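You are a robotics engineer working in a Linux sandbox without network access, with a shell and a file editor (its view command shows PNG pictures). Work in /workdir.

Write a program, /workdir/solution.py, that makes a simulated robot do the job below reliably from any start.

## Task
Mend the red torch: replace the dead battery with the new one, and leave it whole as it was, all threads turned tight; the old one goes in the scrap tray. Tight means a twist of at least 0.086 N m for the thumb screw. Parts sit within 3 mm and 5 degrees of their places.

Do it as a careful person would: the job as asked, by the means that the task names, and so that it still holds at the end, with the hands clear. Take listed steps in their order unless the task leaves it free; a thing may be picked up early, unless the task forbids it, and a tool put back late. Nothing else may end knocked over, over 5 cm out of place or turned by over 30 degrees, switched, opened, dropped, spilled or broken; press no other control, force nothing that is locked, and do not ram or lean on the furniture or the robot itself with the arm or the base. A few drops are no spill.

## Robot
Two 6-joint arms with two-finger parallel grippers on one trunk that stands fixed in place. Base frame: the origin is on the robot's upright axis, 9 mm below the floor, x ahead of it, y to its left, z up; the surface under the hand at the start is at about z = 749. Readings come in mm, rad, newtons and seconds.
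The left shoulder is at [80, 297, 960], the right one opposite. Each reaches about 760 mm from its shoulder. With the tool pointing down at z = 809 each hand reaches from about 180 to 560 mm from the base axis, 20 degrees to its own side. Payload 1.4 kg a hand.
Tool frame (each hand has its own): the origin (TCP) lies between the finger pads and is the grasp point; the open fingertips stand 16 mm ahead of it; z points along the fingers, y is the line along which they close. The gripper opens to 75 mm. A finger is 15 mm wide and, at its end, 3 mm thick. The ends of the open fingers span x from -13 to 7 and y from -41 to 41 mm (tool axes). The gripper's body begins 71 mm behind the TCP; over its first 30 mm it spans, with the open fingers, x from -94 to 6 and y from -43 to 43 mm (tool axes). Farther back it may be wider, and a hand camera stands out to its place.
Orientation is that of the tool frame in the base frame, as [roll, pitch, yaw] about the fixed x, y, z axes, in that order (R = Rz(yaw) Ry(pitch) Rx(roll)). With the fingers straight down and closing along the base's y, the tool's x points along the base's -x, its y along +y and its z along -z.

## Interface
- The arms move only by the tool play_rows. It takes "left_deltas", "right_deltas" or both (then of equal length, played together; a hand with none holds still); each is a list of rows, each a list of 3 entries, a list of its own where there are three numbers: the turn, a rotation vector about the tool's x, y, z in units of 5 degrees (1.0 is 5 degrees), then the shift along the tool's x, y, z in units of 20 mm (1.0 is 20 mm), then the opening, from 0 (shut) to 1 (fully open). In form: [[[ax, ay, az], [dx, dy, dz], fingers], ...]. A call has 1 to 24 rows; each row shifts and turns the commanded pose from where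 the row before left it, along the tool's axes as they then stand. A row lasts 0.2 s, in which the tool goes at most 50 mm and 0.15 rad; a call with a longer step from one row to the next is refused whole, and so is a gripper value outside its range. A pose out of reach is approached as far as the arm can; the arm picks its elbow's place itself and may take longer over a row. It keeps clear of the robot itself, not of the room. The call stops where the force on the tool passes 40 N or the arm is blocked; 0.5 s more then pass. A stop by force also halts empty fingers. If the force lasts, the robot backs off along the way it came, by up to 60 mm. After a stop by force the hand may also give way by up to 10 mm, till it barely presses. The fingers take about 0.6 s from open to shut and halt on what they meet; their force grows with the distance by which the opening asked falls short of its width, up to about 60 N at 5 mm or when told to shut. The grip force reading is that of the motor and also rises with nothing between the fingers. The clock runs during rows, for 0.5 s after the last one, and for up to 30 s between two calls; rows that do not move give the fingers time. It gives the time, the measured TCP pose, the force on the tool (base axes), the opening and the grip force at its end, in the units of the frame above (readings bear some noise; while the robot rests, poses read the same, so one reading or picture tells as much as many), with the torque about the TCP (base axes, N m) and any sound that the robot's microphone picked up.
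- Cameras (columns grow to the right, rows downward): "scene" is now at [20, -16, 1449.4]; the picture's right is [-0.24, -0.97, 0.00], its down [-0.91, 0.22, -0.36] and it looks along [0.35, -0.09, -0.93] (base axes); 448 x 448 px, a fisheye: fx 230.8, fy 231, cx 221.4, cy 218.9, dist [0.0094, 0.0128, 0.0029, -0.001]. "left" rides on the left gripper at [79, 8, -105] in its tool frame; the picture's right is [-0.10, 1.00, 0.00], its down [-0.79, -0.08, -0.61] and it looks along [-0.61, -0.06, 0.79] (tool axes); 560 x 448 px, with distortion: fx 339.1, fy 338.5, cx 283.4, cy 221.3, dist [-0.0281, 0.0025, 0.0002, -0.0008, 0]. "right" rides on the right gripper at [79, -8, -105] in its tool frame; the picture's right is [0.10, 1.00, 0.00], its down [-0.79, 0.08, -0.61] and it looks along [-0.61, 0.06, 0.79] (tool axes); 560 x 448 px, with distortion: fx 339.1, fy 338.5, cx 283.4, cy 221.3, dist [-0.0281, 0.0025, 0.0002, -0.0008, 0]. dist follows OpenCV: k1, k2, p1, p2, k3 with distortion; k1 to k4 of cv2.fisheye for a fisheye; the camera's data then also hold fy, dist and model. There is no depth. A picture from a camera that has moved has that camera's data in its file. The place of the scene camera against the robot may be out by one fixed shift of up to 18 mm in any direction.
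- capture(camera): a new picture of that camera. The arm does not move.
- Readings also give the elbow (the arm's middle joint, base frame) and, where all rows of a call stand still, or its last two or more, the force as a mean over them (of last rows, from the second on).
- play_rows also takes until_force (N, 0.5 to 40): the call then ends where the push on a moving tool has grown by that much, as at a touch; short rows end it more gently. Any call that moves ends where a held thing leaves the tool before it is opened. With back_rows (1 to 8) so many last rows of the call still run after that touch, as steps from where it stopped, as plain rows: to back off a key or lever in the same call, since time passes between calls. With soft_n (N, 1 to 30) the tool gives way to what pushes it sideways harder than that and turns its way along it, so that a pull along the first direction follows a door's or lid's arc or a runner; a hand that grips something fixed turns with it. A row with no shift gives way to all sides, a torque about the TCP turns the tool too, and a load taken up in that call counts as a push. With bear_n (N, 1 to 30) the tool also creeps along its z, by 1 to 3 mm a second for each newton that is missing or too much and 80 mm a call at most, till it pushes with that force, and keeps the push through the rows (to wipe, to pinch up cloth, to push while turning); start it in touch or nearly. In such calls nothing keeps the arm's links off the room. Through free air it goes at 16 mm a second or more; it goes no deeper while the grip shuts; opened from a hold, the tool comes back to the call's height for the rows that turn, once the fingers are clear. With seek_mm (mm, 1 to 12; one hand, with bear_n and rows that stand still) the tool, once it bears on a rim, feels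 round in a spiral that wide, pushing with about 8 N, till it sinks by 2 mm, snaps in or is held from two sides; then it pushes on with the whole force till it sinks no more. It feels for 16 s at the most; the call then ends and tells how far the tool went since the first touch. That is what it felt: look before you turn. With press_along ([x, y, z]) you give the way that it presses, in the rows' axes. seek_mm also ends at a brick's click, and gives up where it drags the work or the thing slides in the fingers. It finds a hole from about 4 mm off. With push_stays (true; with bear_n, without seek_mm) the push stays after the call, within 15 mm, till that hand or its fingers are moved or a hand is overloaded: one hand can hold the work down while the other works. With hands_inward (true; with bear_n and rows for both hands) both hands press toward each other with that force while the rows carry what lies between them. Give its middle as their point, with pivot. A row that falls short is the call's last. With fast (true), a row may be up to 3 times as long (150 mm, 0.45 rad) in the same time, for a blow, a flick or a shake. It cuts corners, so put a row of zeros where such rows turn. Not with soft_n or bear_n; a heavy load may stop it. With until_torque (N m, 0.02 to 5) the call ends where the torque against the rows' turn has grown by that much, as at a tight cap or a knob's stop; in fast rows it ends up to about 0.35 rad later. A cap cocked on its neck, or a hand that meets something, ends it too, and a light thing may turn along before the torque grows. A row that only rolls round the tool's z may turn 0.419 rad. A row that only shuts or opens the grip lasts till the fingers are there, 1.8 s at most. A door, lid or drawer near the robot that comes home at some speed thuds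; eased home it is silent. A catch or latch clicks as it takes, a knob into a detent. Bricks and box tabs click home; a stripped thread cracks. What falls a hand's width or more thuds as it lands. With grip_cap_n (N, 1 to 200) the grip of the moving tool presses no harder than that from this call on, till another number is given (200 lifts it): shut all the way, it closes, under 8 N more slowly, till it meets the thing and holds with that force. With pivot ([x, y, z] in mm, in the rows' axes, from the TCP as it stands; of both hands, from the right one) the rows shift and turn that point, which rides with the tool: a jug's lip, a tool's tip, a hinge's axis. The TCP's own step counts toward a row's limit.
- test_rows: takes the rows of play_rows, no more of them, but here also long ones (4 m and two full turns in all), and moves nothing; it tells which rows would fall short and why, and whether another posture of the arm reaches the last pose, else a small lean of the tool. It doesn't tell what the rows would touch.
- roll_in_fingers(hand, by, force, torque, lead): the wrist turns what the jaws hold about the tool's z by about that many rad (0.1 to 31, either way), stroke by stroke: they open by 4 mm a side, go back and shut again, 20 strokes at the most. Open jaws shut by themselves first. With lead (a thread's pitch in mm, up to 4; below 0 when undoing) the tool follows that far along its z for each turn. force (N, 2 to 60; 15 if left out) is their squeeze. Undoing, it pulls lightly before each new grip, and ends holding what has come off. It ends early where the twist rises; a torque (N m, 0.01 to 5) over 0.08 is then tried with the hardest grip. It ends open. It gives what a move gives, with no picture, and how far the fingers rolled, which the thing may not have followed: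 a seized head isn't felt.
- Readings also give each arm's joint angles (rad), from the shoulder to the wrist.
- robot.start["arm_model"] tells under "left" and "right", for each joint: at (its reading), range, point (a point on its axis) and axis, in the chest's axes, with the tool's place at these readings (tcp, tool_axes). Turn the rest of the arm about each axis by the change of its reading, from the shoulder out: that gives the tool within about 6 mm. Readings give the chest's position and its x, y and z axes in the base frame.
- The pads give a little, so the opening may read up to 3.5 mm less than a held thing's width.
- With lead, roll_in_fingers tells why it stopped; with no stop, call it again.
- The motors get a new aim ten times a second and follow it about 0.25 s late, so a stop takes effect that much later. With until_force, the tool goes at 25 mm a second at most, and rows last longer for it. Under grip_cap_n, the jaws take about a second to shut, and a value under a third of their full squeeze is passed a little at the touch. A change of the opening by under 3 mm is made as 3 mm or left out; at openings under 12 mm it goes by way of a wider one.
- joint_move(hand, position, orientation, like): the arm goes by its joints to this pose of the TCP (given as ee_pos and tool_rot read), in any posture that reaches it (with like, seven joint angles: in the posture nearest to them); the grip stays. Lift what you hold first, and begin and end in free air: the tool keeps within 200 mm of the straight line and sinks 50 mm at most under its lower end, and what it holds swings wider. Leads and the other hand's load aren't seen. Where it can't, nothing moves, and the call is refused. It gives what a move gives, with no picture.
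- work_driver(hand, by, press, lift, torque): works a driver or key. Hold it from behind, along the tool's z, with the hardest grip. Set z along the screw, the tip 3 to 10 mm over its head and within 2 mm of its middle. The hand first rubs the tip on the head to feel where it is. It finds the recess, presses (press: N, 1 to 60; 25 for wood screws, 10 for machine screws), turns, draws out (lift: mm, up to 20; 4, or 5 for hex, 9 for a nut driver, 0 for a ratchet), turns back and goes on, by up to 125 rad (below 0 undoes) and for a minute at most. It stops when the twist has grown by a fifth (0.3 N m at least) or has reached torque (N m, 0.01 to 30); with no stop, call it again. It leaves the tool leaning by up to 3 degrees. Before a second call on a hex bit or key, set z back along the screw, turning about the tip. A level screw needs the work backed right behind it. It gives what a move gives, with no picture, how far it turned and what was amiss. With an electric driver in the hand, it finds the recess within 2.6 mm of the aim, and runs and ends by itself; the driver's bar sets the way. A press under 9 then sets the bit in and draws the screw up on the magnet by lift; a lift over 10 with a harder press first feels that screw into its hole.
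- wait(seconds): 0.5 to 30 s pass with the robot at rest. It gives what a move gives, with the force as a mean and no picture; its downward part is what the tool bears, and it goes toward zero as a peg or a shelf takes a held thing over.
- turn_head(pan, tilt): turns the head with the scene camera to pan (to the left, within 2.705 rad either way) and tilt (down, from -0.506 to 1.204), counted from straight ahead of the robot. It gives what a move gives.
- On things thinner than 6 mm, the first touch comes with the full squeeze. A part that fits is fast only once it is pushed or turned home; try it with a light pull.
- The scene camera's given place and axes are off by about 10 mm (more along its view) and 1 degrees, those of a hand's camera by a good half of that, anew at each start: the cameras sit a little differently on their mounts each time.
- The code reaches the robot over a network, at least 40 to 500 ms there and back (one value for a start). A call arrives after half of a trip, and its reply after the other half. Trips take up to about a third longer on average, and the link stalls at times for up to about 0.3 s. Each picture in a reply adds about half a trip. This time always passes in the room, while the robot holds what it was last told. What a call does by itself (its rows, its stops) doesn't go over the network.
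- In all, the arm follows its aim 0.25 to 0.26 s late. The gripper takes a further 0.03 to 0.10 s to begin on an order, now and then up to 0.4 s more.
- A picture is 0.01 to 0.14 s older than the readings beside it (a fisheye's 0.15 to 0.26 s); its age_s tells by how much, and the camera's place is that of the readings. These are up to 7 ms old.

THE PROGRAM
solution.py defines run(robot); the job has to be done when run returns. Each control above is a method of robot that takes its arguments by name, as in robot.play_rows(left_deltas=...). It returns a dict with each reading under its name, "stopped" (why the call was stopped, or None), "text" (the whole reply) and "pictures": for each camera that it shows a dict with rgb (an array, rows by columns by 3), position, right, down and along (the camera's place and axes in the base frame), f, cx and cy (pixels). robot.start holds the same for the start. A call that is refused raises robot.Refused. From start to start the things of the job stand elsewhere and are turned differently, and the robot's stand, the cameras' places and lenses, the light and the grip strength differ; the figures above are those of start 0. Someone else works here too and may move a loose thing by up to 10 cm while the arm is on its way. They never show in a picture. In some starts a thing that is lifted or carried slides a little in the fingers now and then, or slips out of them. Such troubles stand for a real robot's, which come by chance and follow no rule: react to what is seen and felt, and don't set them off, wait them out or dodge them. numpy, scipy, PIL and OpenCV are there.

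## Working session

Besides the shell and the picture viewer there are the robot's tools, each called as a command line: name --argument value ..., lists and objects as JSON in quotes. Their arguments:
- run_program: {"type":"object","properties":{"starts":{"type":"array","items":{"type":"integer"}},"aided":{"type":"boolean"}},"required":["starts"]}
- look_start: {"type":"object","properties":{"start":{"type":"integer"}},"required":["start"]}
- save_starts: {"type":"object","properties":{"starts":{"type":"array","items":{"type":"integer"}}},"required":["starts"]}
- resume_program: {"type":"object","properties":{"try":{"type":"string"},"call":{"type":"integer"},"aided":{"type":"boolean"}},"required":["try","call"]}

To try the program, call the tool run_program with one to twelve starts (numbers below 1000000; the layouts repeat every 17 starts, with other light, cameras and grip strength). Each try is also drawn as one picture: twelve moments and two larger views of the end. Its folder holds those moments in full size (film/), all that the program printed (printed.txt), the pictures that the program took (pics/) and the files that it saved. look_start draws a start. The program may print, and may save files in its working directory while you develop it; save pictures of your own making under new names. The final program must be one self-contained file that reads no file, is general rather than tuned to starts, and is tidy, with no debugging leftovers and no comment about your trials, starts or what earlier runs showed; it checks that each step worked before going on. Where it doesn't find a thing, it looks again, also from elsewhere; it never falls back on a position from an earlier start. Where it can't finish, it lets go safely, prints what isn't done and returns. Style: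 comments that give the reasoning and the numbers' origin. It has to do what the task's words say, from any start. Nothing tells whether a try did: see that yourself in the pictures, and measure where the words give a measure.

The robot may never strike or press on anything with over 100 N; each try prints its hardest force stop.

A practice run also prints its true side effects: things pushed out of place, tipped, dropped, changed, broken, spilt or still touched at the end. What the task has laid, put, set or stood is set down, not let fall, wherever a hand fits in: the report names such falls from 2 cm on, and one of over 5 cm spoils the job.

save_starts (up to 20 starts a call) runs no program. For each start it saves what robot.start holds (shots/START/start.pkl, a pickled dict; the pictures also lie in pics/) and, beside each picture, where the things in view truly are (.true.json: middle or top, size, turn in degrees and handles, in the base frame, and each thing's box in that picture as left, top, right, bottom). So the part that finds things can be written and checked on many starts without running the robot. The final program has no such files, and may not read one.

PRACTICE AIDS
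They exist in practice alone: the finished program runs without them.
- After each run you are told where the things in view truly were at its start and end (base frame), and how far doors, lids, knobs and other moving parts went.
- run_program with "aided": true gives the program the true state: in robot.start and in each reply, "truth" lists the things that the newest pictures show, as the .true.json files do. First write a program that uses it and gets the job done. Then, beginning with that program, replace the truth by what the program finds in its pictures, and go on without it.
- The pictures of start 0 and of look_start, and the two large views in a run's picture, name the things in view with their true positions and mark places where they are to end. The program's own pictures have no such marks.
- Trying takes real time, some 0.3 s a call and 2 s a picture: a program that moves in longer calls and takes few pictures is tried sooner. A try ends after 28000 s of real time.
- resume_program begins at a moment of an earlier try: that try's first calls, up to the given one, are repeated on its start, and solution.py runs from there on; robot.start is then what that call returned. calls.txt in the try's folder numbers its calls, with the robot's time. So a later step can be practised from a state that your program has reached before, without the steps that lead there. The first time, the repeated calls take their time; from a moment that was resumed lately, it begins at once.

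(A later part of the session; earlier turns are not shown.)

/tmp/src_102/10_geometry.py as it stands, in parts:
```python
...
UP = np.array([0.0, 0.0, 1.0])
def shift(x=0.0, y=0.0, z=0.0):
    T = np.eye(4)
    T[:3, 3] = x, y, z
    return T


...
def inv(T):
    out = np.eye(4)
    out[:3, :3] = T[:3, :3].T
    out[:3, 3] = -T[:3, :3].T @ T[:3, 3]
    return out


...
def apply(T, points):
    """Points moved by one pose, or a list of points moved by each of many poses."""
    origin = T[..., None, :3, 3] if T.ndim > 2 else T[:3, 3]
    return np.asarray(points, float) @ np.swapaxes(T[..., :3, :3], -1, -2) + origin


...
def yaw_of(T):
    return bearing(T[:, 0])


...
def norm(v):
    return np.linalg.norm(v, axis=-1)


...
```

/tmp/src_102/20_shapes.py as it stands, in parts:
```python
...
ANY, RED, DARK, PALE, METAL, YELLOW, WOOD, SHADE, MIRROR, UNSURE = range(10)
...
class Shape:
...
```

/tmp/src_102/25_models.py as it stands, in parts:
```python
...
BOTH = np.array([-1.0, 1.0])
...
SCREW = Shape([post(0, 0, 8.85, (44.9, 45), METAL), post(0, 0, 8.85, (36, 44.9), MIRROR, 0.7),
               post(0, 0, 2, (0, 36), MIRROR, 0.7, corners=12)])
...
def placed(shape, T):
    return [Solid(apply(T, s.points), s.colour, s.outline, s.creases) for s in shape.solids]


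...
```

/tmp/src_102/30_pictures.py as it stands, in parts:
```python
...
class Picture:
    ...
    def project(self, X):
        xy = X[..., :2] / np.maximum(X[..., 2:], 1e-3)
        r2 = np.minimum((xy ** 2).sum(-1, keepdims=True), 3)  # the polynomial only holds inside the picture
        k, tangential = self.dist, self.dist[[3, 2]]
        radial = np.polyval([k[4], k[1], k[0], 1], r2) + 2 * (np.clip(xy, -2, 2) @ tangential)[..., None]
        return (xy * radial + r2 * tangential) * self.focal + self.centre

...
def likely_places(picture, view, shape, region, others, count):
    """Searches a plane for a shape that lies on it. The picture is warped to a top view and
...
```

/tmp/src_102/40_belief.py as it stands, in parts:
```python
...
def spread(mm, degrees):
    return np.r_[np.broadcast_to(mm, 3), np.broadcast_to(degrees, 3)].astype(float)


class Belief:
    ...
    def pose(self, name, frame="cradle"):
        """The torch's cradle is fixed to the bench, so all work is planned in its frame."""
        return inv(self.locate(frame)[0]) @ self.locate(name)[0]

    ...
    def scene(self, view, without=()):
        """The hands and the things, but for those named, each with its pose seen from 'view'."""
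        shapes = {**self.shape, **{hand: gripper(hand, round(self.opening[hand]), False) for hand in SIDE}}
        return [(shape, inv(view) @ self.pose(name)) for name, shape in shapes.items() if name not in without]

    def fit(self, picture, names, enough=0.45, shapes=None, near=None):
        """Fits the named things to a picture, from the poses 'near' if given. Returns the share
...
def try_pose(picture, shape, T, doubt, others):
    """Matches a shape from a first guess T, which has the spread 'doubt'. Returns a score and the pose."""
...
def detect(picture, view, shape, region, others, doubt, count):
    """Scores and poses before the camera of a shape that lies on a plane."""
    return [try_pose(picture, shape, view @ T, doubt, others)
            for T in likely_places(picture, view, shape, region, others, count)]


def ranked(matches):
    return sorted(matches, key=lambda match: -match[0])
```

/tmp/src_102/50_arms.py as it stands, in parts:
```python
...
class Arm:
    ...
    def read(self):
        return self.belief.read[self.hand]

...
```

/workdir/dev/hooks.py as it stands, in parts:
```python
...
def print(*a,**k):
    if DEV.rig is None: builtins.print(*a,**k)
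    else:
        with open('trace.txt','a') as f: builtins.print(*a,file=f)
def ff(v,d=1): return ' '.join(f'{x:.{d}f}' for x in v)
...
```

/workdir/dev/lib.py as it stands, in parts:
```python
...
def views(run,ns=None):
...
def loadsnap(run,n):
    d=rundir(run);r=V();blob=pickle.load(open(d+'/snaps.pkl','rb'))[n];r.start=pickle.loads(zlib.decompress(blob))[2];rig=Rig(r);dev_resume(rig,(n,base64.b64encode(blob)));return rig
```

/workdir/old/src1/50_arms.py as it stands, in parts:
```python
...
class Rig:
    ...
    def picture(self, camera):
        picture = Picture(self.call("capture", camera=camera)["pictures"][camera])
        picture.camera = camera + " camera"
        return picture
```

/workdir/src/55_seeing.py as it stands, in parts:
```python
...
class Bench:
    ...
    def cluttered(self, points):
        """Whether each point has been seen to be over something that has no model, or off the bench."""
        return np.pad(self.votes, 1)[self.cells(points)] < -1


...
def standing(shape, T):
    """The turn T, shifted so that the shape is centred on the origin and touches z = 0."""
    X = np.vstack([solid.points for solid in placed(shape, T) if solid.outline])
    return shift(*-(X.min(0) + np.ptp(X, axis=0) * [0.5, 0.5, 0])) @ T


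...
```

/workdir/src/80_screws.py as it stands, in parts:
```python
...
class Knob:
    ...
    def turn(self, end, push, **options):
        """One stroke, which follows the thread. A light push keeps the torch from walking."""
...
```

```bash
cd /workdir && grep -n "dropped\|Trying\|snap" runs/107_start{838,841,844,847}/trace.txt | cut -c1-140 | head -40; ls runs/107_start841 | head -30; grep -n "LEAFLET" src/25*.py
```

```text
runs/107_start838/trace.txt:220:dropped rear screw -170.4 52.6 78.6
runs/107_start838/trace.txt:221:== SNAP 171 3 dropped (350 s)
runs/107_start838/trace.txt:427:dropped front screw -10.6 23.6 83.7
runs/107_start838/trace.txt:428:== SNAP 308 3 dropped (665 s)
runs/107_start838/trace.txt:506:Trying to recover: the front screw is nowhere in sight.
runs/107_start838/trace.txt:586:Trying to recover: the front screw is nowhere in sight.
runs/107_start838/trace.txt:666:Trying to recover: the front screw is nowhere in sight.
runs/107_start838/trace.txt:747:Trying to recover: the front screw is nowhere in sight.
runs/107_start841/trace.txt:231:dropped rear screw -101.7 1.0 90.1
runs/107_start841/trace.txt:232:== SNAP 182 3 dropped (384 s)
runs/107_start841/trace.txt:381:dropped front screw -101.0 59.3 76.9
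runs/107_start841/trace.txt:382:== SNAP 276 3 dropped (613 s)
runs/107_start841/trace.txt:428:Trying to recover: no hand can take the front screw where it has fallen.
runs/107_start841/trace.txt:480:Trying to recover: no hand can take the front screw where it has fallen.
runs/107_start841/trace.txt:532:Trying to recover: no hand can take the front screw where it has fallen.
runs/107_start841/trace.txt:582:Trying to recover: no hand can take the front screw where it has fallen.
runs/107_start844/trace.txt:229:dropped rear screw -174.5 53.6 79.8
runs/107_start844/trace.txt:230:== SNAP 179 3 dropped (376 s)
runs/107_start844/trace.txt:409:dropped front screw -81.6 50.4 79.0
runs/107_start844/trace.txt:410:== SNAP 295 3 dropped (621 s)
runs/107_start844/trace.txt:606:dropped rear screw -131.4 20.3 84.6
runs/107_start844/trace.txt:607:== SNAP 422 3 dropped (932 s)
runs/107_start844/trace.txt:731:dropped front screw -45.6 36.1 82.5
runs/107_start844/trace.txt:732:== SNAP 503 3 dropped (1074 s)
runs/107_start844/trace.txt:777:Trying to recover: no hand can take the front screw where it has fallen.
runs/107_start844/trace.txt:820:Trying to recover: no hand can take the front screw where it has fallen.
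runs/107_start844/trace.txt:859:Trying to recover: no hand can take the front screw where it has fallen.
runs/107_start844/trace.txt:909:Trying to recover: no hand can take the front screw where it has fallen.
runs/107_start847/trace.txt:245:dropped rear screw -161.2 40.9 81.2
runs/107_start847/trace.txt:246:== SNAP 193 3 dropped (431 s)
runs/107_start847/trace.txt:270:Trying to recover: the rear screw isn't where it was.
runs/107_start847/trace.txt:484:dropped front screw 21.5 8.0 88.2
runs/107_start847/trace.txt:485:== SNAP 347 3 dropped (854 s)
runs/107_start847/trace.txt:690:dropped rear screw -116.8 9.9 88.7
runs/107_start847/trace.txt:691:== SNAP 485 3 dropped (1205 s)
runs/107_start847/trace.txt:830:dropped front screw -15.3 23.3 84.5
runs/107_start847/trace.txt:831:== SNAP 582 3 dropped (1404 s)
runs/107_start847/trace.txt:874:Trying to recover: the front screw isn't where it was.
runs/107_start847/trace.txt:918:Trying to recover: no hand can take the front screw where it has fallen.
runs/107_start847/trace.txt:970:Trying to recover: the jaws didn't get hold of the front screw.
calls.txt
film
film.png
fit_0002.jpg
fit_0003.jpg
fit_0004.jpg
fit_0007.jpg
fit_0009.jpg
fit_0011.jpg
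fit_0014.jpg
fit_0016.jpg
fit_0018.jpg
fit_0021.jpg
fit_0024.jpg
fit_0027.jpg
fit_0031.jpg
fit_0033.jpg
fit_0039.jpg
fit_0047.jpg
fit_0053.jpg
fit_0059.jpg
fit_0065.jpg
fit_0071.jpg
fit_0078.jpg
fit_0083.jpg
fit_0086.jpg
fit_0091.jpg
fit_0100.jpg
fit_0103.jpg
fit_0105.jpg
122:LEAFLET = Shape([Solid([(x, y, z) for x in 225 * BOTH for y, z in ((-8, 0), (130, 275), (200, 0))], PALE)])
```

```bash
cd /workdir && cat dev/lib.py | head -80
```

```text
"""development: the program's own code, and the pictures of a run with the belief at that time"""
import os,sys,glob,json,pickle,zlib,cv2,numpy as np
for f in sorted(glob.glob(os.environ.get('SRC','/workdir/src')+'/*.py')): exec(compile(open(f).read(),f,'exec'))
exec(open('/workdir/dev/hooks.py').read());DEV.draw=False;DEV.out='/tmp'
def rundir(run):
    r,_,s=run.partition('_');return sorted(glob.glob(f'/workdir/runs/{r}_start{s or "*"}'))[0]
class V: pass
def views(run,ns=None):
    out=[];d0=rundir(run);L=[(k,o) for n,k,o in pickle.load(open(d0+'/log.pkl','rb')) if n=='capture']
    files={}
    if not os.path.exists(d0+'/keys.pkl'):
        for f in glob.glob(d0+'/pics/*.png'): files[cv2.imread(f)[200,200:208,::-1].tobytes()]=f
        try: pickle.dump(files,open(d0+'/keys.pkl','wb'))
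        except Exception: pass
    else: files=pickle.load(open(d0+'/keys.pkl','rb'))
    for k,o in L:
        if ns is None or o['n'] in ns:
            v=V();v.h=k['camera'];d=dict(o['pictures'][v.h]);d['rgb']=cv2.imread(files[d['key']])[...,::-1]
            v.b=Belief();dev_restore(v.b,zlib.decompress(o['belief']));v.pic=Picture(d,v.h,v.b);v.raw=d['rgb'];v.i=o['n'];v.run=run;v.truth=o.get('truth')
            out.append(v)
    return out
def truth(s):
    T={}
    for c in ('scene','left','right'):
        for t in json.load(open(f'/workdir/shots/{s}/pics/000_{c}.true.json'))['things']:
            if 'centre' in t: T[t['name']]=t
    return T
def torchframe(s):
    t=truth(s)['case cover'];return shift(*t['centre'][:2],t['foot_top_z'][0])@turn('z',t['yaw'])@shift(0,-14.5,-40)
BAT=[(267,1,-66),(221,39,-113),(196,71,39),(97,123,-6),(213,32,98),(248,114,179),(163,147,-16),(222,-7,-36),(-1,133,39),(248,20,131),(232,173,-61),(173,90,110),(218,79,148),(220,128,46),(254,42,-172),(223,-13,-17),(144,142,159)]
def fake(s):
    r=V();r.start=pickle.load(open(f'/workdir/shots/{s}/start.pkl','rb'));rig=Rig(r);b=rig.belief;T=torchframe(s);s0=[k for k in (s,s%17,170+s%17,204+s%17) if 'scrap tray' in truth(k)][0];t=truth(s0)['scrap tray'];T0=torchframe(s0)
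    add(b,'cradle',CRADLE,T,LYING,None);add(b,'body',BODY,shift(0,0,SPLIT),LYING)
    for n in ('cover','lamp','keeper','dead battery'): add(b,n,PARTS[n].shape,PARTS[n].seat,LYING,'body')
    add(b,'clip',CLIP,CLIP_SEAT,LYING,'cover')
    for n in SCREWS: add(b,n,SCREW,SCREWS[n],LYING,'cover')
    add(b,'block',BLOCK,shift(-209.5,95,0),LYING)
    add(b,'tray',TRAY,inv(T0)@shift(*t['centre'][:2],T0[2,3])@turn('z',t['yaw']),LYING)
    add(b,'new battery',BATTERY,shift(*BAT[s%17][:2])@turn('z',BAT[s%17][2]),LYING)
    x,y,_=np.moveaxis(rig.bench.grid,-1,0);rig.bench.votes=pickle.load(open('/workdir/dev/votes.pkl','rb'))[s%17];rig.bench.find_leaflets()
    for n in ('tray','new battery'): m=norm(rig.bench.grid-b.pose(n)[:3,3])<norm(b.shape[n].points).max()+25;rig.bench.votes[m]=np.maximum(rig.bench.votes[m],0)
    return rig
def loadsnap(run,n):
    d=rundir(run);r=V();blob=pickle.load(open(d+'/snaps.pkl','rb'))[n];r.start=pickle.loads(zlib.decompress(blob))[2];rig=Rig(r);dev_resume(rig,(n,base64.b64encode(blob)));return rig
```

```bash
cd /workdir && cat > /tmp/s7.py <<'E'
exec(open('/workdir/dev/lib.py').read())
tiles=[]
for run,a,z,true in (('107_841',276,303,(-109,91,6)),('107_844',503,529,(-52,46,16)),('107_838',308,354,(-30,45,20))):
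    rig=loadsnap(run,a)
    builtins.print(run,[ (ff(T[:2,3],0),round(yaw_of(T))) for T in rig.bench.leaflets], rig.bench.cluttered(np.array([[-26,214,0],[86,206,0],[83,226,0],[11,218,0.]])))
    row=[]
    for v in views(run,range(a,z+1))[:6]:
        view=v.b.pose(v.h);p=v.pic.project(apply(inv(view),np.array(true,float))).round().astype(int)
        im=cv2.copyMakeBorder(v.raw[...,::-1],100,100,100,100,0)
        c=im[p[1]+100-60:p[1]+100+60,p[0]+100-60:p[0]+100+60]
        row.append(cv2.resize(c,(240,240),interpolation=cv2.INTER_CUBIC))
    tiles.append(np.hstack(row))
cv2.imwrite('/tmp/o.png',np.vstack(tiles))
E
python3 /tmp/s7.py
```

```text
107_841 [('0 228', -3)] [False False  True False]
107_844 [('-60 228', 6), ('-580 264', 0)] [False False False False]
107_838 [('-100 192', -12), ('-580 264', 0)] [ True  True  True  True]
```

View /tmp/o.png

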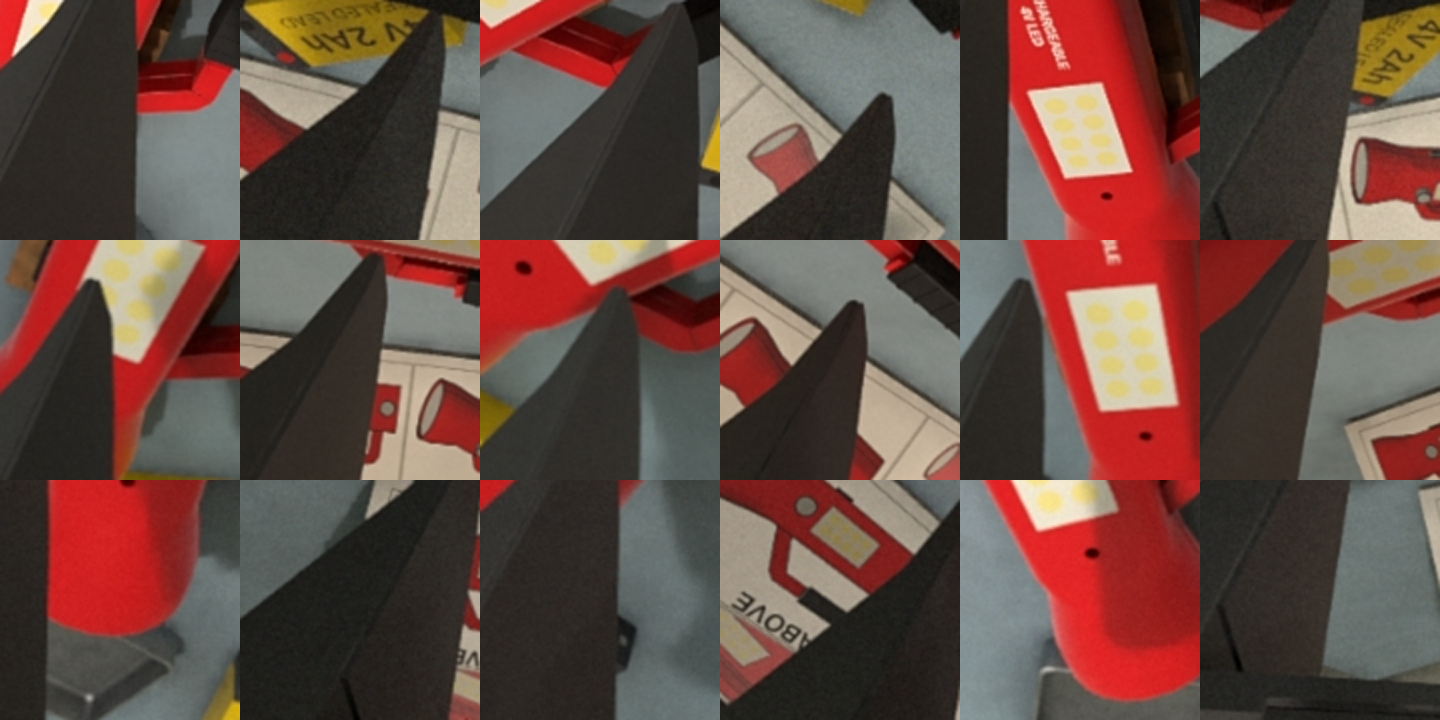

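```bash
cd /workdir && sed -i 's/view=v.b.pose(v.h)/view=v.b.pose(v.pic.camera)/; s/(-109,91,6)/(-109,91,6)/' /tmp/s7.py && python3 /tmp/s7.py >/dev/null
```

```text
(no output)
```

View /tmp/o.png

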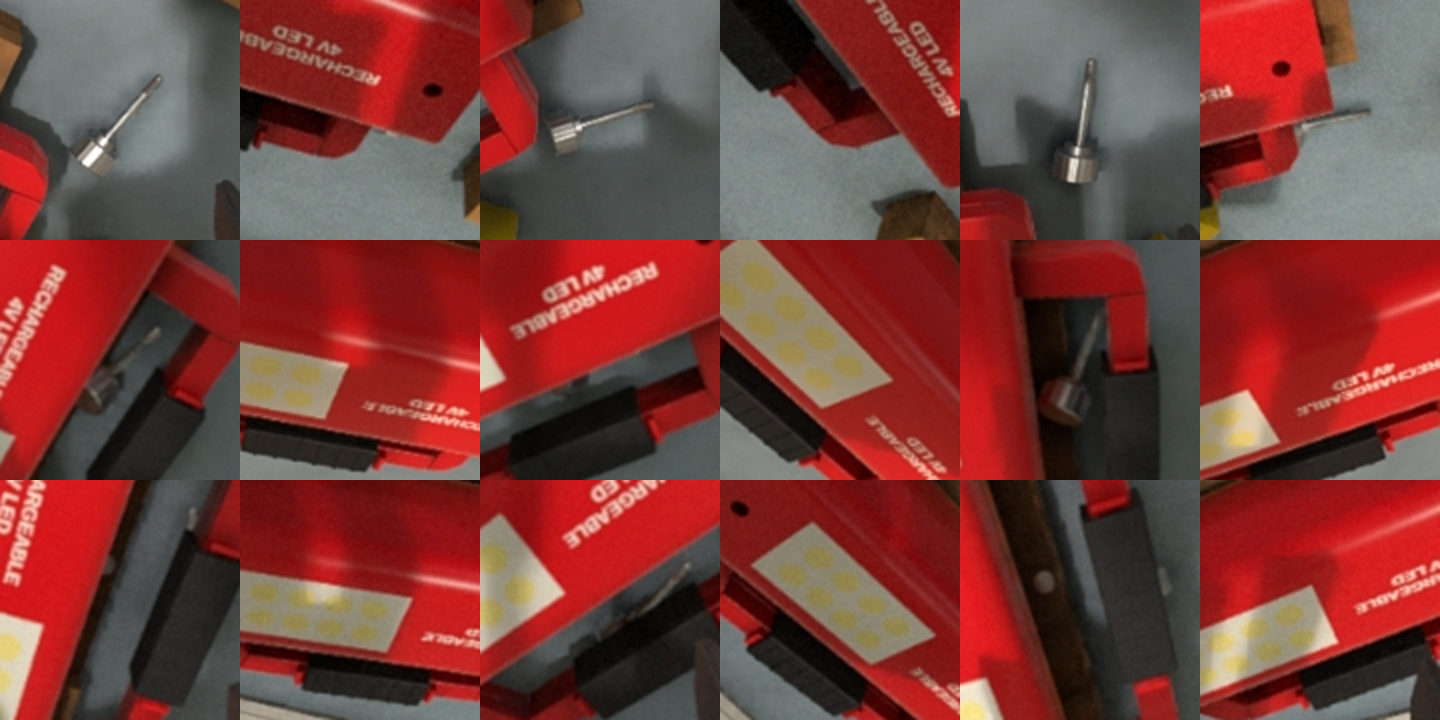

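```bash
cd /workdir && sed -n '382,428p' runs/107_start841/trace.txt | grep spot | cut -c1-100; grep -n "SCREW\b" src/25*.py; sed -n '/^def try_pose/,$p' src/30*.py
```

```text
   spot front screw 0.24 [-131 110 7 -161 l88]
   spot front screw 0.37 [-201 75 7 -21 l84]
   spot front screw 0.52 [-201 75 7 -21 l84]
   spot front screw 0.52 [-201 75 7 -21 l84]
   spot front screw 0.52 [-94 90 45 150 l179]
   spot front screw 0.52 [-94 90 45 150 l179]
   spot front screw 0.52 [-94 90 45 150 l179]
   spot front screw 0.75 [-26 214 7 -38 l87]
111:SCREW = Shape([post(0, 0, 8.85, (44.9, 45), METAL), post(0, 0, 8.85, (36, 44.9), MIRROR, 0.7),
131:                                                           *((SCREW, T) for T in SCREWS.values()))
156:    **{name: Part(SCREW, T, 17, 0.1, 25, (0, 37), (-195, 0)) for name, T in SCREWS.items()},
```

```bash
cd /workdir && sed -n '108,114p' src/25*.py; cat src/30*.py
```

```text
                  for s in BOTH for xs in ((-125.9, -83.8), (5.9, 44))])
BLOCK = Shape([box(40 * BOTH, 15 * BOTH, (0, BLOCK_TOP), WOOD, 1, 1)]
              + [hole(*T[:2, 3], 2.8, BLOCK_TOP) for T in SOCKETS.values()])
SCREW = Shape([post(0, 0, 8.85, (44.9, 45), METAL), post(0, 0, 8.85, (36, 44.9), MIRROR, 0.7),
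               post(0, 0, 2, (0, 36), MIRROR, 0.7, corners=12)])
CLIP = Shape([box(25.85 * BOTH, 8.85 * BOTH, (0, 21), DARK, 1, 0.5)])
LAMP = Shape([box(26.5 * BOTH, 17 * BOTH, (0, 8.2), PALE, 1, 1)] + [hole(20.5, 10 * s, 2.13, 8.2) for s in BOTH])
# ---------------------------------------------------------------------------------------------
# Pictures and their edges
# ---------------------------------------------------------------------------------------------

class Picture:
    """A hand camera's picture with its lens, and for each pixel how well it fits each model colour."""

    def __init__(self, data, hand, belief):
        self.camera = hand + " camera"
        self.focal = np.array([data["f"], data.get("fy", data["f"])])
        self.centre = np.array([data["cx"], data["cy"]])
        self.dist = np.asarray(data.get("dist", np.zeros(5)), float)
        rgb = np.asarray(data["rgb"], np.float32)
        self.size = np.array(rgb.shape[1::-1])
        # Some of the neutral grey gripper always shows in the bottom rows, and tells the light's colour.
        strip = np.array(list(itertools.product(range(-100, 100, 2), range(-10, 0)))) + self.size // [2, 1]
        scene = [(gripper(hand, round(belief.opening[hand]), False), inv(belief.value[self.camera]))]
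        columns, rows = strip[np.isfinite(cast(scene, self.rays(strip))[0])].T
        grey = np.median(rgb[rows, columns], axis=0) + 4 if len(rows) else np.ones(3)
        self.rgb = cv2.GaussianBlur(np.float32(rgb * np.clip(grey.mean() / grey, 0.75, 1.35)), (0, 0), 0.6)
        self.fits = self.colour_fits(self.rgb)

    @staticmethod
    def colour_fits(rgb):
        """Chroma is judged apart from brightness, since the arms shade the work. Typical
        (redness, yellowness): red case (0.55, 0), wood (0.14, 0.14), battery (0.07, 0.35)."""
        r, g, b = np.moveaxis(rgb, -1, 0)
        total = r + g + b + 30
        redness, yellowness = (r - g) / total, (g - b) / total
        neutral = ramp(redness, 0.3, 0.12) * ramp(yellowness, 0.15, 0.07)
        fits = np.ones((UNSURE + 1,) + r.shape, np.float32)
        fits[RED] = ramp(redness - np.maximum(yellowness, 0), 0.1, 0.28)
        fits[DARK] = neutral * ramp(total, 480, 300)
        fits[PALE] = ramp(redness, 0.25, 0.1) * ramp(yellowness, 0.25, 0.12) * ramp(total, 170, 320)
        fits[METAL] = ramp(redness, 0.4, 0.15) * ramp(yellowness, 0.14, 0.07)
        fits[YELLOW] = ramp(yellowness - 0.5 * np.abs(redness), 0.11, 0.19)
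        fits[WOOD] = (ramp(yellowness, 0.04, 0.09) * ramp(redness, 0.03, 0.08)
                      * (1 - fits[RED]) * (1 - fits[YELLOW]))
        return fits

    def project(self, X):
        xy = X[..., :2] / np.maximum(X[..., 2:], 1e-3)
        r2 = np.minimum((xy ** 2).sum(-1, keepdims=True), 3)  # the polynomial only holds inside the picture
        k, tangential = self.dist, self.dist[[3, 2]]
        radial = np.polyval([k[4], k[1], k[0], 1], r2) + 2 * (np.clip(xy, -2, 2) @ tangential)[..., None]
        return (xy * radial + r2 * tangential) * self.focal + self.centre

    def rays(self, pixels):
        xy = ((np.asarray(pixels, float) - self.centre) / self.focal).reshape(-1, 1, 2)
        xy = cv2.undistortPoints(xy, np.eye(3), self.dist)[:, 0] if len(xy) else np.zeros((0, 2))
        return unit(np.c_[xy, np.ones(len(xy))])

    def shows(self, pixels, margin=4):
        return ((pixels > margin) & (pixels < self.size - 1 - margin)).all(-1)

    def sample(self, pixels):
        return cv2.remap(self.rgb, pixels.astype(np.float32), None, cv2.INTER_LINEAR,
                         borderMode=cv2.BORDER_REPLICATE)


def edge_fit(inner, outer, rgb_in, rgb_out, fit_in, fit_out, inner_outside):
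    """How well two colours on either side of an edge agree with the model's, from 0 to 1."""
    light_in, light_out = rgb_in.max(-1) + 8, rgb_out.max(-1) + 8
    contrast = ramp(norm(rgb_in - rgb_out) / (light_in + light_out), 0.02, 0.22)
    darker = np.isin(inner, (DARK, SHADE)).astype(int) - np.isin(outer, (DARK, SHADE))
    polarity = np.where(darker == 0, 1, ramp(darker * np.log(light_out / light_in), -0.1, 0.15))
    # Against an unknown background a strong colour must at least end at the edge.
    ends = np.where((outer == ANY) & np.isin(inner, (RED, YELLOW, WOOD)), 1 - 0.9 * inner_outside, 1)
    return contrast * polarity * ends * (0.05 + 0.95 * fit_in) * (0.15 + 0.85 * fit_out)


class Edges:
    """Points along the edges of one shape that a picture should show, and the picture's edges
    near each of them. 'scene' holds all that may hide them, the shape itself included."""

    BLUR = 2.5  # px from an edge to where its blur has died out

    def __init__(self, picture, shape, T, scene, spacing=4.0):
        self.picture = picture
        i, j, face_a, face_b, solid = shape.edges.T
        facing = shape.planes[:, :3] @ inv(T)[:3, 3] + shape.planes[:, 3] > 0
        sharp = (shape.planes[face_a, :3] * shape.planes[face_b, :3]).sum(1) < 0.75
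        weight = np.where(facing[face_a] != facing[face_b], shape.outline[solid],
                          shape.creases[solid] * (facing[face_a] & sharp))
        corners = apply(T, shape.points)
        weight = weight * (corners[i, 2] > 15) * (corners[j, 2] > 15)
        length = np.minimum(norm(picture.project(corners[i]) - picture.project(corners[j])), 900)
        ends = np.cumsum(length * (weight > 0))
        along = np.arange(spacing / 2, ends[-1], spacing)
        e = np.searchsorted(ends, along)
        share = ((ends[e] - along) / length[e])[:, None]
        points = shape.points[i[e]] * share + shape.points[j[e]] * (1 - share)
        X = apply(T, points)
        pixels = picture.project(X)
        tangent = unit(picture.project(X + 0.1 * unit(corners[j[e]] - corners[i[e]])) - pixels)
        across = np.c_[-tangent[:, 1], tangent[:, 0]]
        outward = (shape.planes[face_a[e], :3] + shape.planes[face_b[e], :3]) @ T[:3, :3].T
        across *= np.where(((picture.project(X + 0.1 * outward) - pixels) * across).sum(1) < 0, -1, 1)[:, None]
        keep = np.flatnonzero(picture.shows(pixels))

        # Four rays across each edge tell whether it is hidden and what lies on its two sides.
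        steps = np.array([-self.BLUR, -0.3, 0.3, self.BLUR])[:, None, None]
        rays = picture.rays((pixels[keep] + steps * across[keep]).reshape(-1, 2))
        distance, colour, normal = (a.reshape(4, len(keep), *a.shape[1:]) for a in cast(scene, rays))
        own = norm(X[keep])
        same_face = (normal[1] * normal[2]).sum(1) > 0.75
        slack = 1 + 0.004 * own / (np.abs((normal[1:3] * unit(X[keep])).sum(-1)) + 0.01)
        good = ((distance[1:3] > own - slack).all(0) & (colour[1] == shape.colour[solid[e[keep]]])
                & (colour[0] == colour[1]) & (colour[2] == colour[3]) & (colour[2] != UNSURE)
                & ~((colour[1] == colour[2]) & same_face & (distance[2] < own + 6)))
        keep = keep[good]
        self.inner, self.outer = colour[1, good], colour[2, good]
        self.points, self.pixels, self.across = points[keep], pixels[keep], across[keep]
        # Between two faces of one colour an edge shows only by its shading.
        self.weight = weight[e[keep]] * np.where(self.inner == self.outer, 0.4, 1)
        self.source = i[e[keep]], j[e[keep]], share[keep]  #DEV

    def __len__(self):
        return len(self.points)

    def match(self, poses):
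        """The mean agreement of the picture with these edges at each of many poses."""
        picture, out = self.picture, []
        for part in np.array_split(poses, 1 + len(poses) * len(self) // 200000):
            pixels = picture.project(self.points @ part[:, :3, :3].transpose(0, 2, 1) + part[:, None, :3, 3])
            (u0, v0), (u1, v1) = (
                np.moveaxis(np.clip(np.rint(pixels + s * self.across), 0, picture.size - 1).astype(int), -1, 0)
                for s in (-self.BLUR, self.BLUR))
            fit = edge_fit(self.inner, self.outer, picture.rgb[v0, u0], picture.rgb[v1, u1],
                           picture.fits[self.inner, v0, u0], picture.fits[self.outer, v1, u1],
                           picture.fits[self.inner, v1, u1])
            out.append(fit @ self.weight / (self.weight.sum() + 1e-9))
        return np.concatenate(out)

    def search(self, reach):
        """Keeps the best four picture edges within 'reach' px of each point."""
        self.offsets = self.scores = np.zeros((len(self), 4))
        if not len(self):
            return self
        steps = np.arange(-reach - 3, reach + 3.1, 0.5)
        probes = self.pixels[:, None] + steps[:, None] * self.across[:, None]
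        tangent = (self.across[:, ::-1] * [1, -1])[:, None]
        rgb = sum(self.picture.sample(probes + t * tangent) for t in (-1.2, 0, 1.2)) / 3
        slope = np.zeros(rgb.shape[:2])
        slope[:, 2:-2] = norm(rgb[:, 4:] - rgb[:, :-4])
        fits, rows = Picture.colour_fits(rgb), np.arange(len(self))
        inner, outer = fits[self.inner, rows], fits[self.outer, rows]
        before, here, after = slope[:, 4:-6], slope[:, 5:-5], slope[:, 6:-4]
        score = edge_fit(self.inner[:, None], self.outer[:, None], rgb[:, :-10], rgb[:, 10:],
                         inner[:, :-10], outer[:, 10:], inner[:, 10:])
        # A real edge has most of its step within 2 px; a shadow's or a highlight's is softer.
        score *= ramp(here / (norm(rgb[:, 10:] - rgb[:, :-10]) + 1e-6), 0.38, 0.5)
        score *= (here > before) & (here >= after)
        peak = steps[5:-5] + 0.25 * np.clip((after - before) / (2 * here - before - after + 1e-9), -1, 1)
        best = np.argsort(-score * (1 - 0.5 * np.abs(steps[5:-5]) / reach), axis=1)[:, :4]
        self.offsets, self.scores = peak[rows[:, None], best], score[rows[:, None], best]
        return self

    def residuals(self, T, width):
        """For the shape at T: each point's distance in px from its likeliest picture edge, how
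        far that edge is trusted, and how the distance changes with T @ from_vector(v)."""
        X = apply(T, self.points)
        pixels = self.picture.project(X)
        misses = ((pixels - self.pixels) * self.across).sum(1)[:, None] - self.offsets
        trust = self.scores / (1 + (misses / width) ** 2) ** 2
        rows, best = np.arange(len(self)), trust.argmax(1)
        gradient = np.stack([((self.picture.project(X + 0.01 * axis) - pixels) * self.across).sum(1) * 100
                             for axis in T[:3, :3].T], axis=1)
        return misses[rows, best], trust[rows, best], np.c_[gradient, np.cross(self.points, gradient) * DEG]

    def agreement(self, T):
        """The share of the points that have a fitting picture edge within 1.2 px."""
        miss, trust, _ = self.residuals(T, 2.0)
        return float(self.weight @ ((np.abs(miss) < 1.2) & (trust > 0.12)) / (self.weight.sum() + 1e-9))


class Match:
    """The poses of some shapes that suit a picture best. They are searched in whitened
    coordinates z: 'root' @ z tells how far each shape lies from its expected pose."""

    MODEL_ERROR = np.eye(6) * 0.15 ** 2  # no number of edge points tells a pose better (mm, degrees)

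    def __init__(self, picture, shapes, expected, root, others, z=None):
        self.picture, self.shapes, self.expected, self.others = picture, shapes, expected, others
        self.roots = np.split(root, len(shapes))
        self.z, self.share = np.zeros(len(root)) if z is None else z, 0.0
        self.found = self.edges(4.0)
        self.count = sum(map(len, self.found))
        if self.count < 8:
            return
        if z is None:
            self.z = self.coarse_search(self.edges(max(2.0, self.count / 50)))
        for reach, widths in ((7, (5, 3, 2, 1.5)), (4, (1.5, 1, 1))):
            self.found = [e.search(reach) for e in self.edges(4.0 if self.count > 150 else 2.5)]
            for width in widths:
                self.refine(width)
        self.share = float(np.average([e.agreement(T) for e, T in zip(self.found, self.poses)],
                                      weights=[e.weight.sum() + 1e-9 for e in self.found]))

    @property
    def poses(self):
        return [T @ from_vector(L @ self.z) for T, L in zip(self.expected, self.roots)]

    def edges(self, spacing):
        own = list(zip(self.shapes, self.poses))
        return [Edges(self.picture, shape, T, own + self.others, spacing) for shape, T in own]

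    def coarse_search(self, found):
        """Tries poses drawn from the prior, then ever closer round the best of them."""
        parts = [(e, T, L) for e, T, L in zip(found, self.expected, self.roots) if len(e)]
        blur = max((np.percentile(norm(e.search(1).residuals(T, 1)[2] @ L), 80) for e, T, L in parts), default=0)
        if blur < 2:
            return self.z
        random, best, step = np.random.default_rng(0), self.z[None], 1.2
        total = sum(e.weight.sum() for e in found)
        draws = int(np.clip(30 * blur ** 2, 400, 4000))
        while step * blur > 0.8:
            noise = step * random.normal(size=(draws, len(self.z)))
            tries = np.vstack([best, best[np.arange(draws) % len(best)] + noise])
            score = -0.003 * norm(tries) ** 2  # the prior only settles ties
            for e, T, L in parts:
                moves = np.tile(np.eye(4), (len(tries), 1, 1))
                moves[:, :3, 3] = tries @ L[:3].T
                moves[:, :3, :3] = Rotation.from_rotvec(tries @ L[3:].T * DEG).as_matrix()
                score = score + e.match(T @ moves) * e.weight.sum() / total
            best, step, draws = tries[np.argsort(-score)[:12]], step * 0.55, 500
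        return best[0]

    def refine(self, width):
        """One Gauss-Newton step."""
        self.information, pull = np.eye(len(self.z)), self.z.copy()
        for e, T, L in zip(self.found, self.poses, self.roots):
            miss, trust, slope = e.residuals(T, width)
            weighted = slope.T * trust * e.weight
            soften = np.linalg.inv(np.eye(6) + weighted @ slope @ self.MODEL_ERROR)
            self.information += L.T @ soften @ weighted @ slope @ L
            pull += L.T @ soften @ weighted @ miss
        self.z = self.z - np.linalg.solve(self.information, pull)

    def filling(self):
        """The share of the first shape's visible face that has its colour."""
        shape, T, picture = self.shapes[0], self.poses[0], self.picture
        corners = np.clip(picture.project(apply(T, shape.points)), 0, picture.size - 1)
        columns, rows = np.meshgrid(*np.linspace(corners.min(0), corners.max(0), 24).T)
        pixels = np.c_[columns.ravel(), rows.ravel()].astype(int)
        rays = picture.rays(pixels)
        distance, colour, _ = cast([(shape, T)], rays)
        seen = distance < cast(self.others, rays)[0]
        return float(picture.fits[colour, pixels[:, 1], pixels[:, 0]][seen].sum() / (seen.sum() + 1))


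def edge_field(rgb):
    """How strong an edge runs through each pixel, as the two parts of its doubled direction."""
    light = np.log(np.float32(rgb) + 10)
    gx, gy = (cv2.Sobel(light, -1, *order) / 8 for order in ((1, 0), (0, 1)))
    xx, yy, xy = (gx * gx).sum(-1), (gy * gy).sum(-1), (gx * gy).sum(-1)
    return [cv2.GaussianBlur(part / (xx + yy + 0.07 ** 2), (0, 0), 0.8) for part in (xx - yy, 2 * xy)]


def likely_places(picture, view, shape, region, others, count):
    """Searches a plane for a shape that lies on it. The picture is warped to a top view and
    compared with the shape's top view at every turn. 'view' is the plane's frame in the camera's."""
    (x0, x1), (y0, y1) = region
    radius = norm(shape.points[:, :2]).max()
    step = np.clip(radius / 16, 2, 4)
    u = step * np.arange(-int(radius / step) - 5, int(radius / step) + 6)
    grid = np.stack(np.meshgrid(u, u, [-1e4]), -1).reshape(-1, 3)
    distance, colour, _ = (a.reshape(len(u), len(u), -1)[..., 0] for a in shape.cast(1e4 * UP, unit(grid)))
    inside = np.isfinite(distance)
    around = cv2.dilate(np.uint8(inside), np.ones((9, 9))) - inside
    main = np.bincount(colour[inside]).argmax()

    height = 1e4 - np.median(distance[inside & (cv2.dilate(around, np.ones((3, 3))) > 0)])
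    ground = np.stack(np.meshgrid(np.arange(x0, x1, step), np.arange(y0, y1, step), [height]), -1)[:, :, 0]
    X = apply(view, ground)
    pixels = picture.project(X)
    seen = picture.shows(pixels) & (X[..., 2] > 20)
    seen[seen] = cast(others, unit(X[seen]))[0] > norm(X[seen]) + 40
    top = picture.sample(pixels)
    fits, light = Picture.colour_fits(top) * seen, top.sum(-1) + 15
    # A black part has about a third of the bench's brightness, a shadow seldom under half.
    fits[DARK] *= ramp(light / np.median(light[seen] if seen.any() else light), 0.7, 0.3)
    field = [part * cv2.erode(np.uint8(seen), np.ones((3, 3))) for part in edge_field(top)]

    def turned(mask, yaw):
        return cv2.warpAffine(np.float32(mask), cv2.getRotationMatrix2D((len(u) // 2,) * 2, -yaw, 1), mask.shape)

    def compared(image, kernel):
        return cv2.filter2D(image, -1, kernel, borderType=cv2.BORDER_CONSTANT)

    yaws = np.linspace(0, 360, 4 * int(radius / step / 1.5 + 1), endpoint=False)
    scores = np.zeros((len(yaws),) + seen.shape, np.float32)
    for k, yaw in enumerate(yaws):
        for c in np.unique(colour[inside]):
            # Each colour has to lie where the shape has it, and the main one has to end round it.
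            kernel = (colour == c) / inside.sum() - (c == main) * around / around.sum() / 2
            scores[k] += compared(fits[c], turned(kernel, yaw))
        outline = edge_field(100 * turned(inside, yaw)[..., None].repeat(3, -1) + 50)
        scores[k] += sum(map(compared, field, outline)) / np.hypot(*outline).sum()
        # A place that is partly hidden is judged mainly by what shows of it.
        scores[k] /= 0.25 + 0.75 * compared(np.float32(seen), turned(inside / inside.sum(), yaw))
    places = []
    for _ in range(count):
        k, row, column = np.unravel_index(scores.argmax(), scores.shape)
        places.append(shift(*ground[row, column, :2]) @ turn("z", yaws[k]))
        similar = np.abs(wrap(yaws - yaws[k])) < 35
        scores[similar] -= 9 * (norm(ground - ground[row, column]) < radius / 2)
    return places
```

```bash
cd /workdir && sed -n '/^def try_pose/,/^class Belief/p;/^def detect/,/^$/p' src/40*.py | head -50; cat > /tmp/s8.py <<'E'
exec(open('/workdir/dev/lib.py').read())
run,a,z='107_841',276,303
rig=loadsnap(run,a);name='front screw';near=rig.belief.pose(name)
for v in views(run,range(a,z+1))[:6:2]:
    b=v.b;b.fit(v.pic,['cradle','block','body','cover','clip']);picture=v.pic
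    view=b.pose(picture.camera);others,region=b.scene(view,[name]),near[:2,3:]+130*BOTH
    for tilt in (85,180):
        P=standing(SCREW,turn('y',tilt))
        pl=likely_places(picture,inv(view),Shape(placed(SCREW,P)),region,others,30)
        builtins.print(v.i,tilt,'ranks near',[(k,ff(T[:2,3],0),round(yaw_of(T))) for k,T in enumerate(pl) if norm(T[:2,3]-[-109,91])<20])
        m=ranked(detect(picture,inv(view),Shape(placed(SCREW,P)),region,others,spread([3,3,1],4),8))
        builtins.print('   ',[(round(s,2),ff((view@T)[:2,3],0),round(yaw_of(view@T))) for s,T in m[:3]])
    P=standing(SCREW,turn('y',79))
    m=ranked(try_pose(picture,SCREW,inv(view)@shift(-109,91)@turn('z',y)@P,spread([3,3,1],4),others) for y in range(-60,61,10))
    builtins.print('  true',[(round(s,2),ff(apply(view@T,22.5*UP),0),round(yaw_of(view@T@inv(P)))) for s,T in m[:2]])
E
python3 /tmp/s8.py
```

```text
def try_pose(picture, shape, T, doubt, others):
    """Matches a shape from a first guess T, which has the spread 'doubt'. Returns a score and the pose."""
    match = Match(picture, [shape], [T], np.diag(doubt), others)
    T = match.poses[0]
    # A few edges fit anywhere, so a shape that is mostly hidden counts for less.
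    whole = len(Edges(picture, shape, T, [(shape, T)]))
    shown = picture.shows(picture.project(apply(T, shape.skin))).mean() * match.count / (whole + 1)
    return match.share * ramp(match.filling(), 0.45, 0.8) * ramp(shown, 0.1, 0.6), T


def detect(picture, view, shape, region, others, doubt, count):
def detect(picture, view, shape, region, others, doubt, count):
    """Scores and poses before the camera of a shape that lies on a plane."""
    """Scores and poses before the camera of a shape that lies on a plane."""
    return [try_pose(picture, shape, view @ T, doubt, others)
    return [try_pose(picture, shape, view @ T, doubt, others)
            for T in likely_places(picture, view, shape, region, others, count)]
            for T in likely_places(picture, view, shape, region, others, count)]



def ranked(matches):
    return sorted(matches, key=lambda match: -match[0])
   fit 276l 0.94 z1.5 cradle 0.94/191 [0.2 -0.8 -0.2 -0.1 -0.0 -0.1]; block 1.00/95; body 0.80/25; cover 0.90/145; clip 0.99/43
282 85 ranks near []
    [(np.float64(0.77), '-151 100', -153), (np.float64(0.63), '6 100', 38), (np.float64(0.55), '-94 66', 92)]
282 180 ranks near []
    [(np.float64(0.63), '-53 38', 90), (np.float64(0.58), '-49 89', 90), (np.float64(0.49), '-50 89', 0)]
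  true [(np.float64(0.77), '-109 94 4', -11), (np.float64(0.73), '-110 92 7', -17)]
   fit 276l 0.94 z3.7 cradle 0.95/189 [-0.6 -1.1 -0.9 0.0 0.0 -0.1]; block 0.90/117; body 0.98/89; cover 0.95/190; clip 0.91/38
288 85 ranks near [(28, '-115 87', 169)]
    [(np.float64(0.6), '-223 89', -91), (np.float64(0.57), '-93 67', 87), (np.float64(0.54), '-210 71', -166)]
288 180 ranks near [(8, '-115 99', 30), (9, '-115 99', 120), (10, '-115 99', -150), (11, '-115 99', -60)]
    [(np.float64(0.58), '-66 57', -150), (np.float64(0.44), '-66 57', -60), (np.float64(0.39), '-62 54', 120)]
  true [(np.float64(0.7), '-110 90 5', -20), (np.float64(0.66), '-110 92 6', -12)]
   fit 276l 0.91 z3.3 cradle 0.87/147 [0.2 -1.1 0.0 0.1 -0.1 -0.3]; block 0.98/47; body 0.91/56; cover 0.93/142; clip 0.84/30
294 85 ranks near []
    [(np.float64(0.65), '-103 40', 172), (np.float64(0.55), '-40 46', -12), (np.float64(0.41), '-107 48', 12)]
294 180 ranks near [(8, '-93 87', 60), (9, '-93 87', 150), (10, '-93 87', -120), (11, '-93 87', -30)]
    [(np.float64(0.46), '-106 59', -30), (np.float64(0.35), '-107 45', 150), (np.float64(0.34), '-106 52', -120)]
  true [(np.float64(0.71), '-109 93 4', -16), (np.float64(0.68), '-110 92 5', -8)]
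```

```bash
cd /workdir && PYTHONPATH=. python3 - <<'E'
from dev.ed import *
sub('30',"(c == main) * around","(c == main != MIRROR) * around")
E
python3 /tmp/s8.py | sed 's/np.float64//g' | grep -v fit; grep -n "MIRROR" src/*.py | head -4
```

```text
282 85 ranks near [(12, '-111 91', 158), (13, '-113 81', -34), (18, '-99 85', -22), (20, '-125 89', 169), (23, '-101 97', 11)]
    [((0.75), '-151 100', -153), ((0.58), '-93 67', 86), ((0.41), '-192 73', -166)]
282 180 ranks near [(4, '-93 89', 0), (5, '-93 89', 90), (6, '-93 89', 180), (7, '-93 89', -90), (8, '-107 107', 30), (9, '-107 107', 120), (10, '-107 107', -150), (11, '-107 107', -60), (12, '-111 109', 0), (13, '-111 109', 90), (14, '-111 109', 180), (15, '-111 109', -90), (16, '-103 105', 60), (17, '-103 105', 150), (18, '-103 105', -120), (19, '-103 105', -30)]
    [((0.52), '-95 84', 0), ((0.51), '-95 83', 90), ((0.5), '-62 92', 90)]
  true [((0.77), '-109 94 4', -11), ((0.73), '-110 92 7', -17)]
288 85 ranks near [(5, '-115 89', 180), (9, '-127 87', 169), (10, '-103 89', 158), (12, '-109 103', 158), (13, '-101 89', 0), (20, '-113 85', -11), (23, '-105 103', -45), (27, '-107 83', 112)]
    [((0.66), '-96 66', 79), ((0.6), '-209 69', 44), ((0.55), '-43 60', -169)]
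288 180 ranks near [(0, '-115 99', 30), (1, '-115 99', 120), (2, '-115 99', -150), (3, '-115 99', -60), (4, '-119 101', 0), (5, '-119 101', 90), (6, '-119 101', 180), (7, '-119 101', -90), (8, '-111 97', 30), (9, '-111 97', 120), (10, '-111 97', -150), (11, '-111 97', -60), (12, '-113 73', 30), (13, '-113 73', 120), (14, '-113 73', -150), (15, '-113 73', -60), (28, '-113 103', 60), (29, '-113 103', 150)]
    [((0.49), '-115 98', 120), ((0.48), '-116 99', 0), ((0.47), '-115 98', -60)]
  true [((0.7), '-110 90 5', -20), ((0.66), '-110 92 6', -12)]
294 85 ranks near [(12, '-99 87', -22), (17, '-109 95', -11), (20, '-99 101', -90), (23, '-109 93', -169), (25, '-123 99', 169)]
    [((0.7), '-77 92', 178), ((0.55), '-99 106', -80), ((0.52), '-101 46', 6)]
294 180 ranks near [(4, '-93 87', 0), (5, '-93 87', 90), (6, '-93 87', 180), (7, '-93 87', -90), (12, '-109 109', 30), (13, '-109 109', 120), (14, '-109 109', -150), (15, '-109 109', -60), (16, '-95 83', 0), (17, '-95 83', 90), (18, '-95 83', 180), (19, '-95 83', -90), (20, '-95 91', 0), (21, '-95 91', 90), (22, '-95 91', 180), (23, '-95 91', -90)]
    [((0.77), '-94 90', 0), ((0.73), '-94 89', -90), ((0.72), '-94 89', 90)]
  true [((0.71), '-109 93 4', -16), ((0.68), '-110 92 5', -8)]
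src/20_shapes.py:6:ANY, RED, DARK, PALE, METAL, YELLOW, WOOD, SHADE, MIRROR, UNSURE = range(10)
src/25_models.py:111:SCREW = Shape([post(0, 0, 8.85, (44.9, 45), METAL), post(0, 0, 8.85, (36, 44.9), MIRROR, 0.7),
src/25_models.py:112:               post(0, 0, 2, (0, 36), MIRROR, 0.7, corners=12)])
src/30_pictures.py:296:            kernel = (colour == c) / inside.sum() - (c == main != MIRROR) * around / around.sum() / 2
```

```bash
cd /workdir && sed -n '232,262p' runs/107_start841/trace.txt | cut -c1-110
```

```text
== SNAP 182 3 dropped (384 s)
183 t306 Ljoint_move  tip[-102.4 0.7 128.4] r[20.7 -0.8 -0.4] push[-0.1 0.2 -0.7] Mz0.06 o39.4 g0 
184 t306 Rjoint_move  tip[252.4 -313.7 222.4] r[49.4 15.0 -0.5] push[-0.2 -0.0 0.2] Mz-0.02 o75.0 g0 
185 t308 L2  tip[-100.4 -0.6 154.5] r[20.5 -0.6 -0.3] push[-0.2 0.0 -0.9] Mz-0.04 o39.4 g0 
186 t309 L4  tip[-134.1 -7.8 137.1] r[21.0 -0.2 0.2] push[0.1 -0.1 -0.3] Mz0.01 o75.0 g0 
   fit 187l 0.94 z0.3 body 0.94/64 [-0.1 -0.0 -0.3 -0.3 0.2 -0.1]
   fit 187l 0.95 z1.3 cradle 0.93/165 [-0.4 -0.7 -0.3 -0.1 0.0 -0.1]; block 0.98/88; body 0.95/42; cover 0.96/
   spot rear screw 0.16 [-172 80 6 -159 l84]
188 t315 L13  tip[-251.1 168.1 226.0] r[69.7 15.2 -0.1] push[0.1 0.1 -1.1] Mz0.08 o75.0 g0 
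189 t319 R16  tip[-78.9 -60.4 122.5] r[108.1 14.9 0.3] push[0.2 0.3 -0.1] Mz-0.04 o75.0 g0 
   fit 190r 0.92 z1.1 body 0.92/90 [-3.0 1.5 0.4 0.1 0.4 -0.7]
   fit 190r 0.75 z4.2 cradle 0.87/210 [-1.8 -1.0 0.4 0.0 0.3 -0.1]; block 0.83/50; body 0.85/55; cover 0.59/18
   spot rear screw 0.33 [-220 78 6 -19 l85]
191 t326 R16  tip[253.5 -310.2 224.4] r[49.4 14.8 0.3] push[-0.0 -0.1 0.6] Mz-0.02 o75.0 g0 
192 t329 L13  tip[-123.8 -27.2 134.6] r[56.4 -0.7 -0.0] push[0.0 0.8 1.9] Mz0.01 o75.0 g0 
   fit 193l 0.91 z1.1 body 0.91/123 [0.7 -0.1 -0.3 -1.7 -0.5 -0.7]
   fit 193l 0.90 z2.2 cradle 0.95/212 [-0.3 -1.5 -0.6 -0.2 0.0 -0.1]; block 1.00/115; body 0.88/76; cover 0.75
   spot rear screw 0.53 [-220 78 6 -19 l85]
194 t336 L13  tip[-248.7 164.8 226.7] r[69.1 15.2 0.3] push[0.3 0.2 -1.8] Mz0.04 o75.0 g0 
195 t340 R16  tip[-63.1 -47.6 125.5] r[144.2 12.3 -9.1] push[-0.1 -0.1 -0.3] Mz0.01 o75.0 g0 
   fit 196r 0.73 z4.1 body 0.73/131 [-14.6 2.1 1.2 4.7 1.3 0.5]
   fit 196r 0.63 z2.8 cradle 0.90/126 [-0.2 0.5 -0.2 0.1 0.2 -0.2]; block 0.86/60; body 0.66/62; cover 0.53/19
   spot rear screw 0.71 [-246 18 6 -6 l83]
197 t348 R16  tip[253.4 -313.5 225.9] r[49.3 15.3 -0.0] push[0.2 0.3 -1.1] Mz-0.03 o75.0 g0 
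198 t352 L14  tip[-132.1 10.7 134.8] r[-13.9 -0.0 -0.2] push[0.0 0.1 1.2] Mz0.03 o75.0 g0 
   fit 199l 0.89 z0.4 body 0.89/112 [0.5 -0.3 0.0 -0.1 -0.3 -0.3]
   fit 199l 0.91 z1.3 cradle 0.87/147 [0.1 -0.8 -0.3 -0.1 -0.0 -0.1]; block 1.00/9; body 0.91/68; cover 0.95/1
   spot rear screw 0.71 [-246 18 6 -6 l83]
200 t358 L11  tip[-30.3 99.4 136.6] r[30.4 0.2 0.0] push[0.1 -0.2 -0.2] Mz-0.03 o75.0 g0 
   fit 201l 0.89 z1.4 body 0.89/122 [-0.2 1.1 1.0 -1.9 -0.2 0.0]
   fit 201l 0.93 z2.4 cradle 0.90/92 [-0.2 0.9 -0.4 0.2 0.0 0.0]; block 0.00/0; body 0.91/67; cover 0.99/204; 
```

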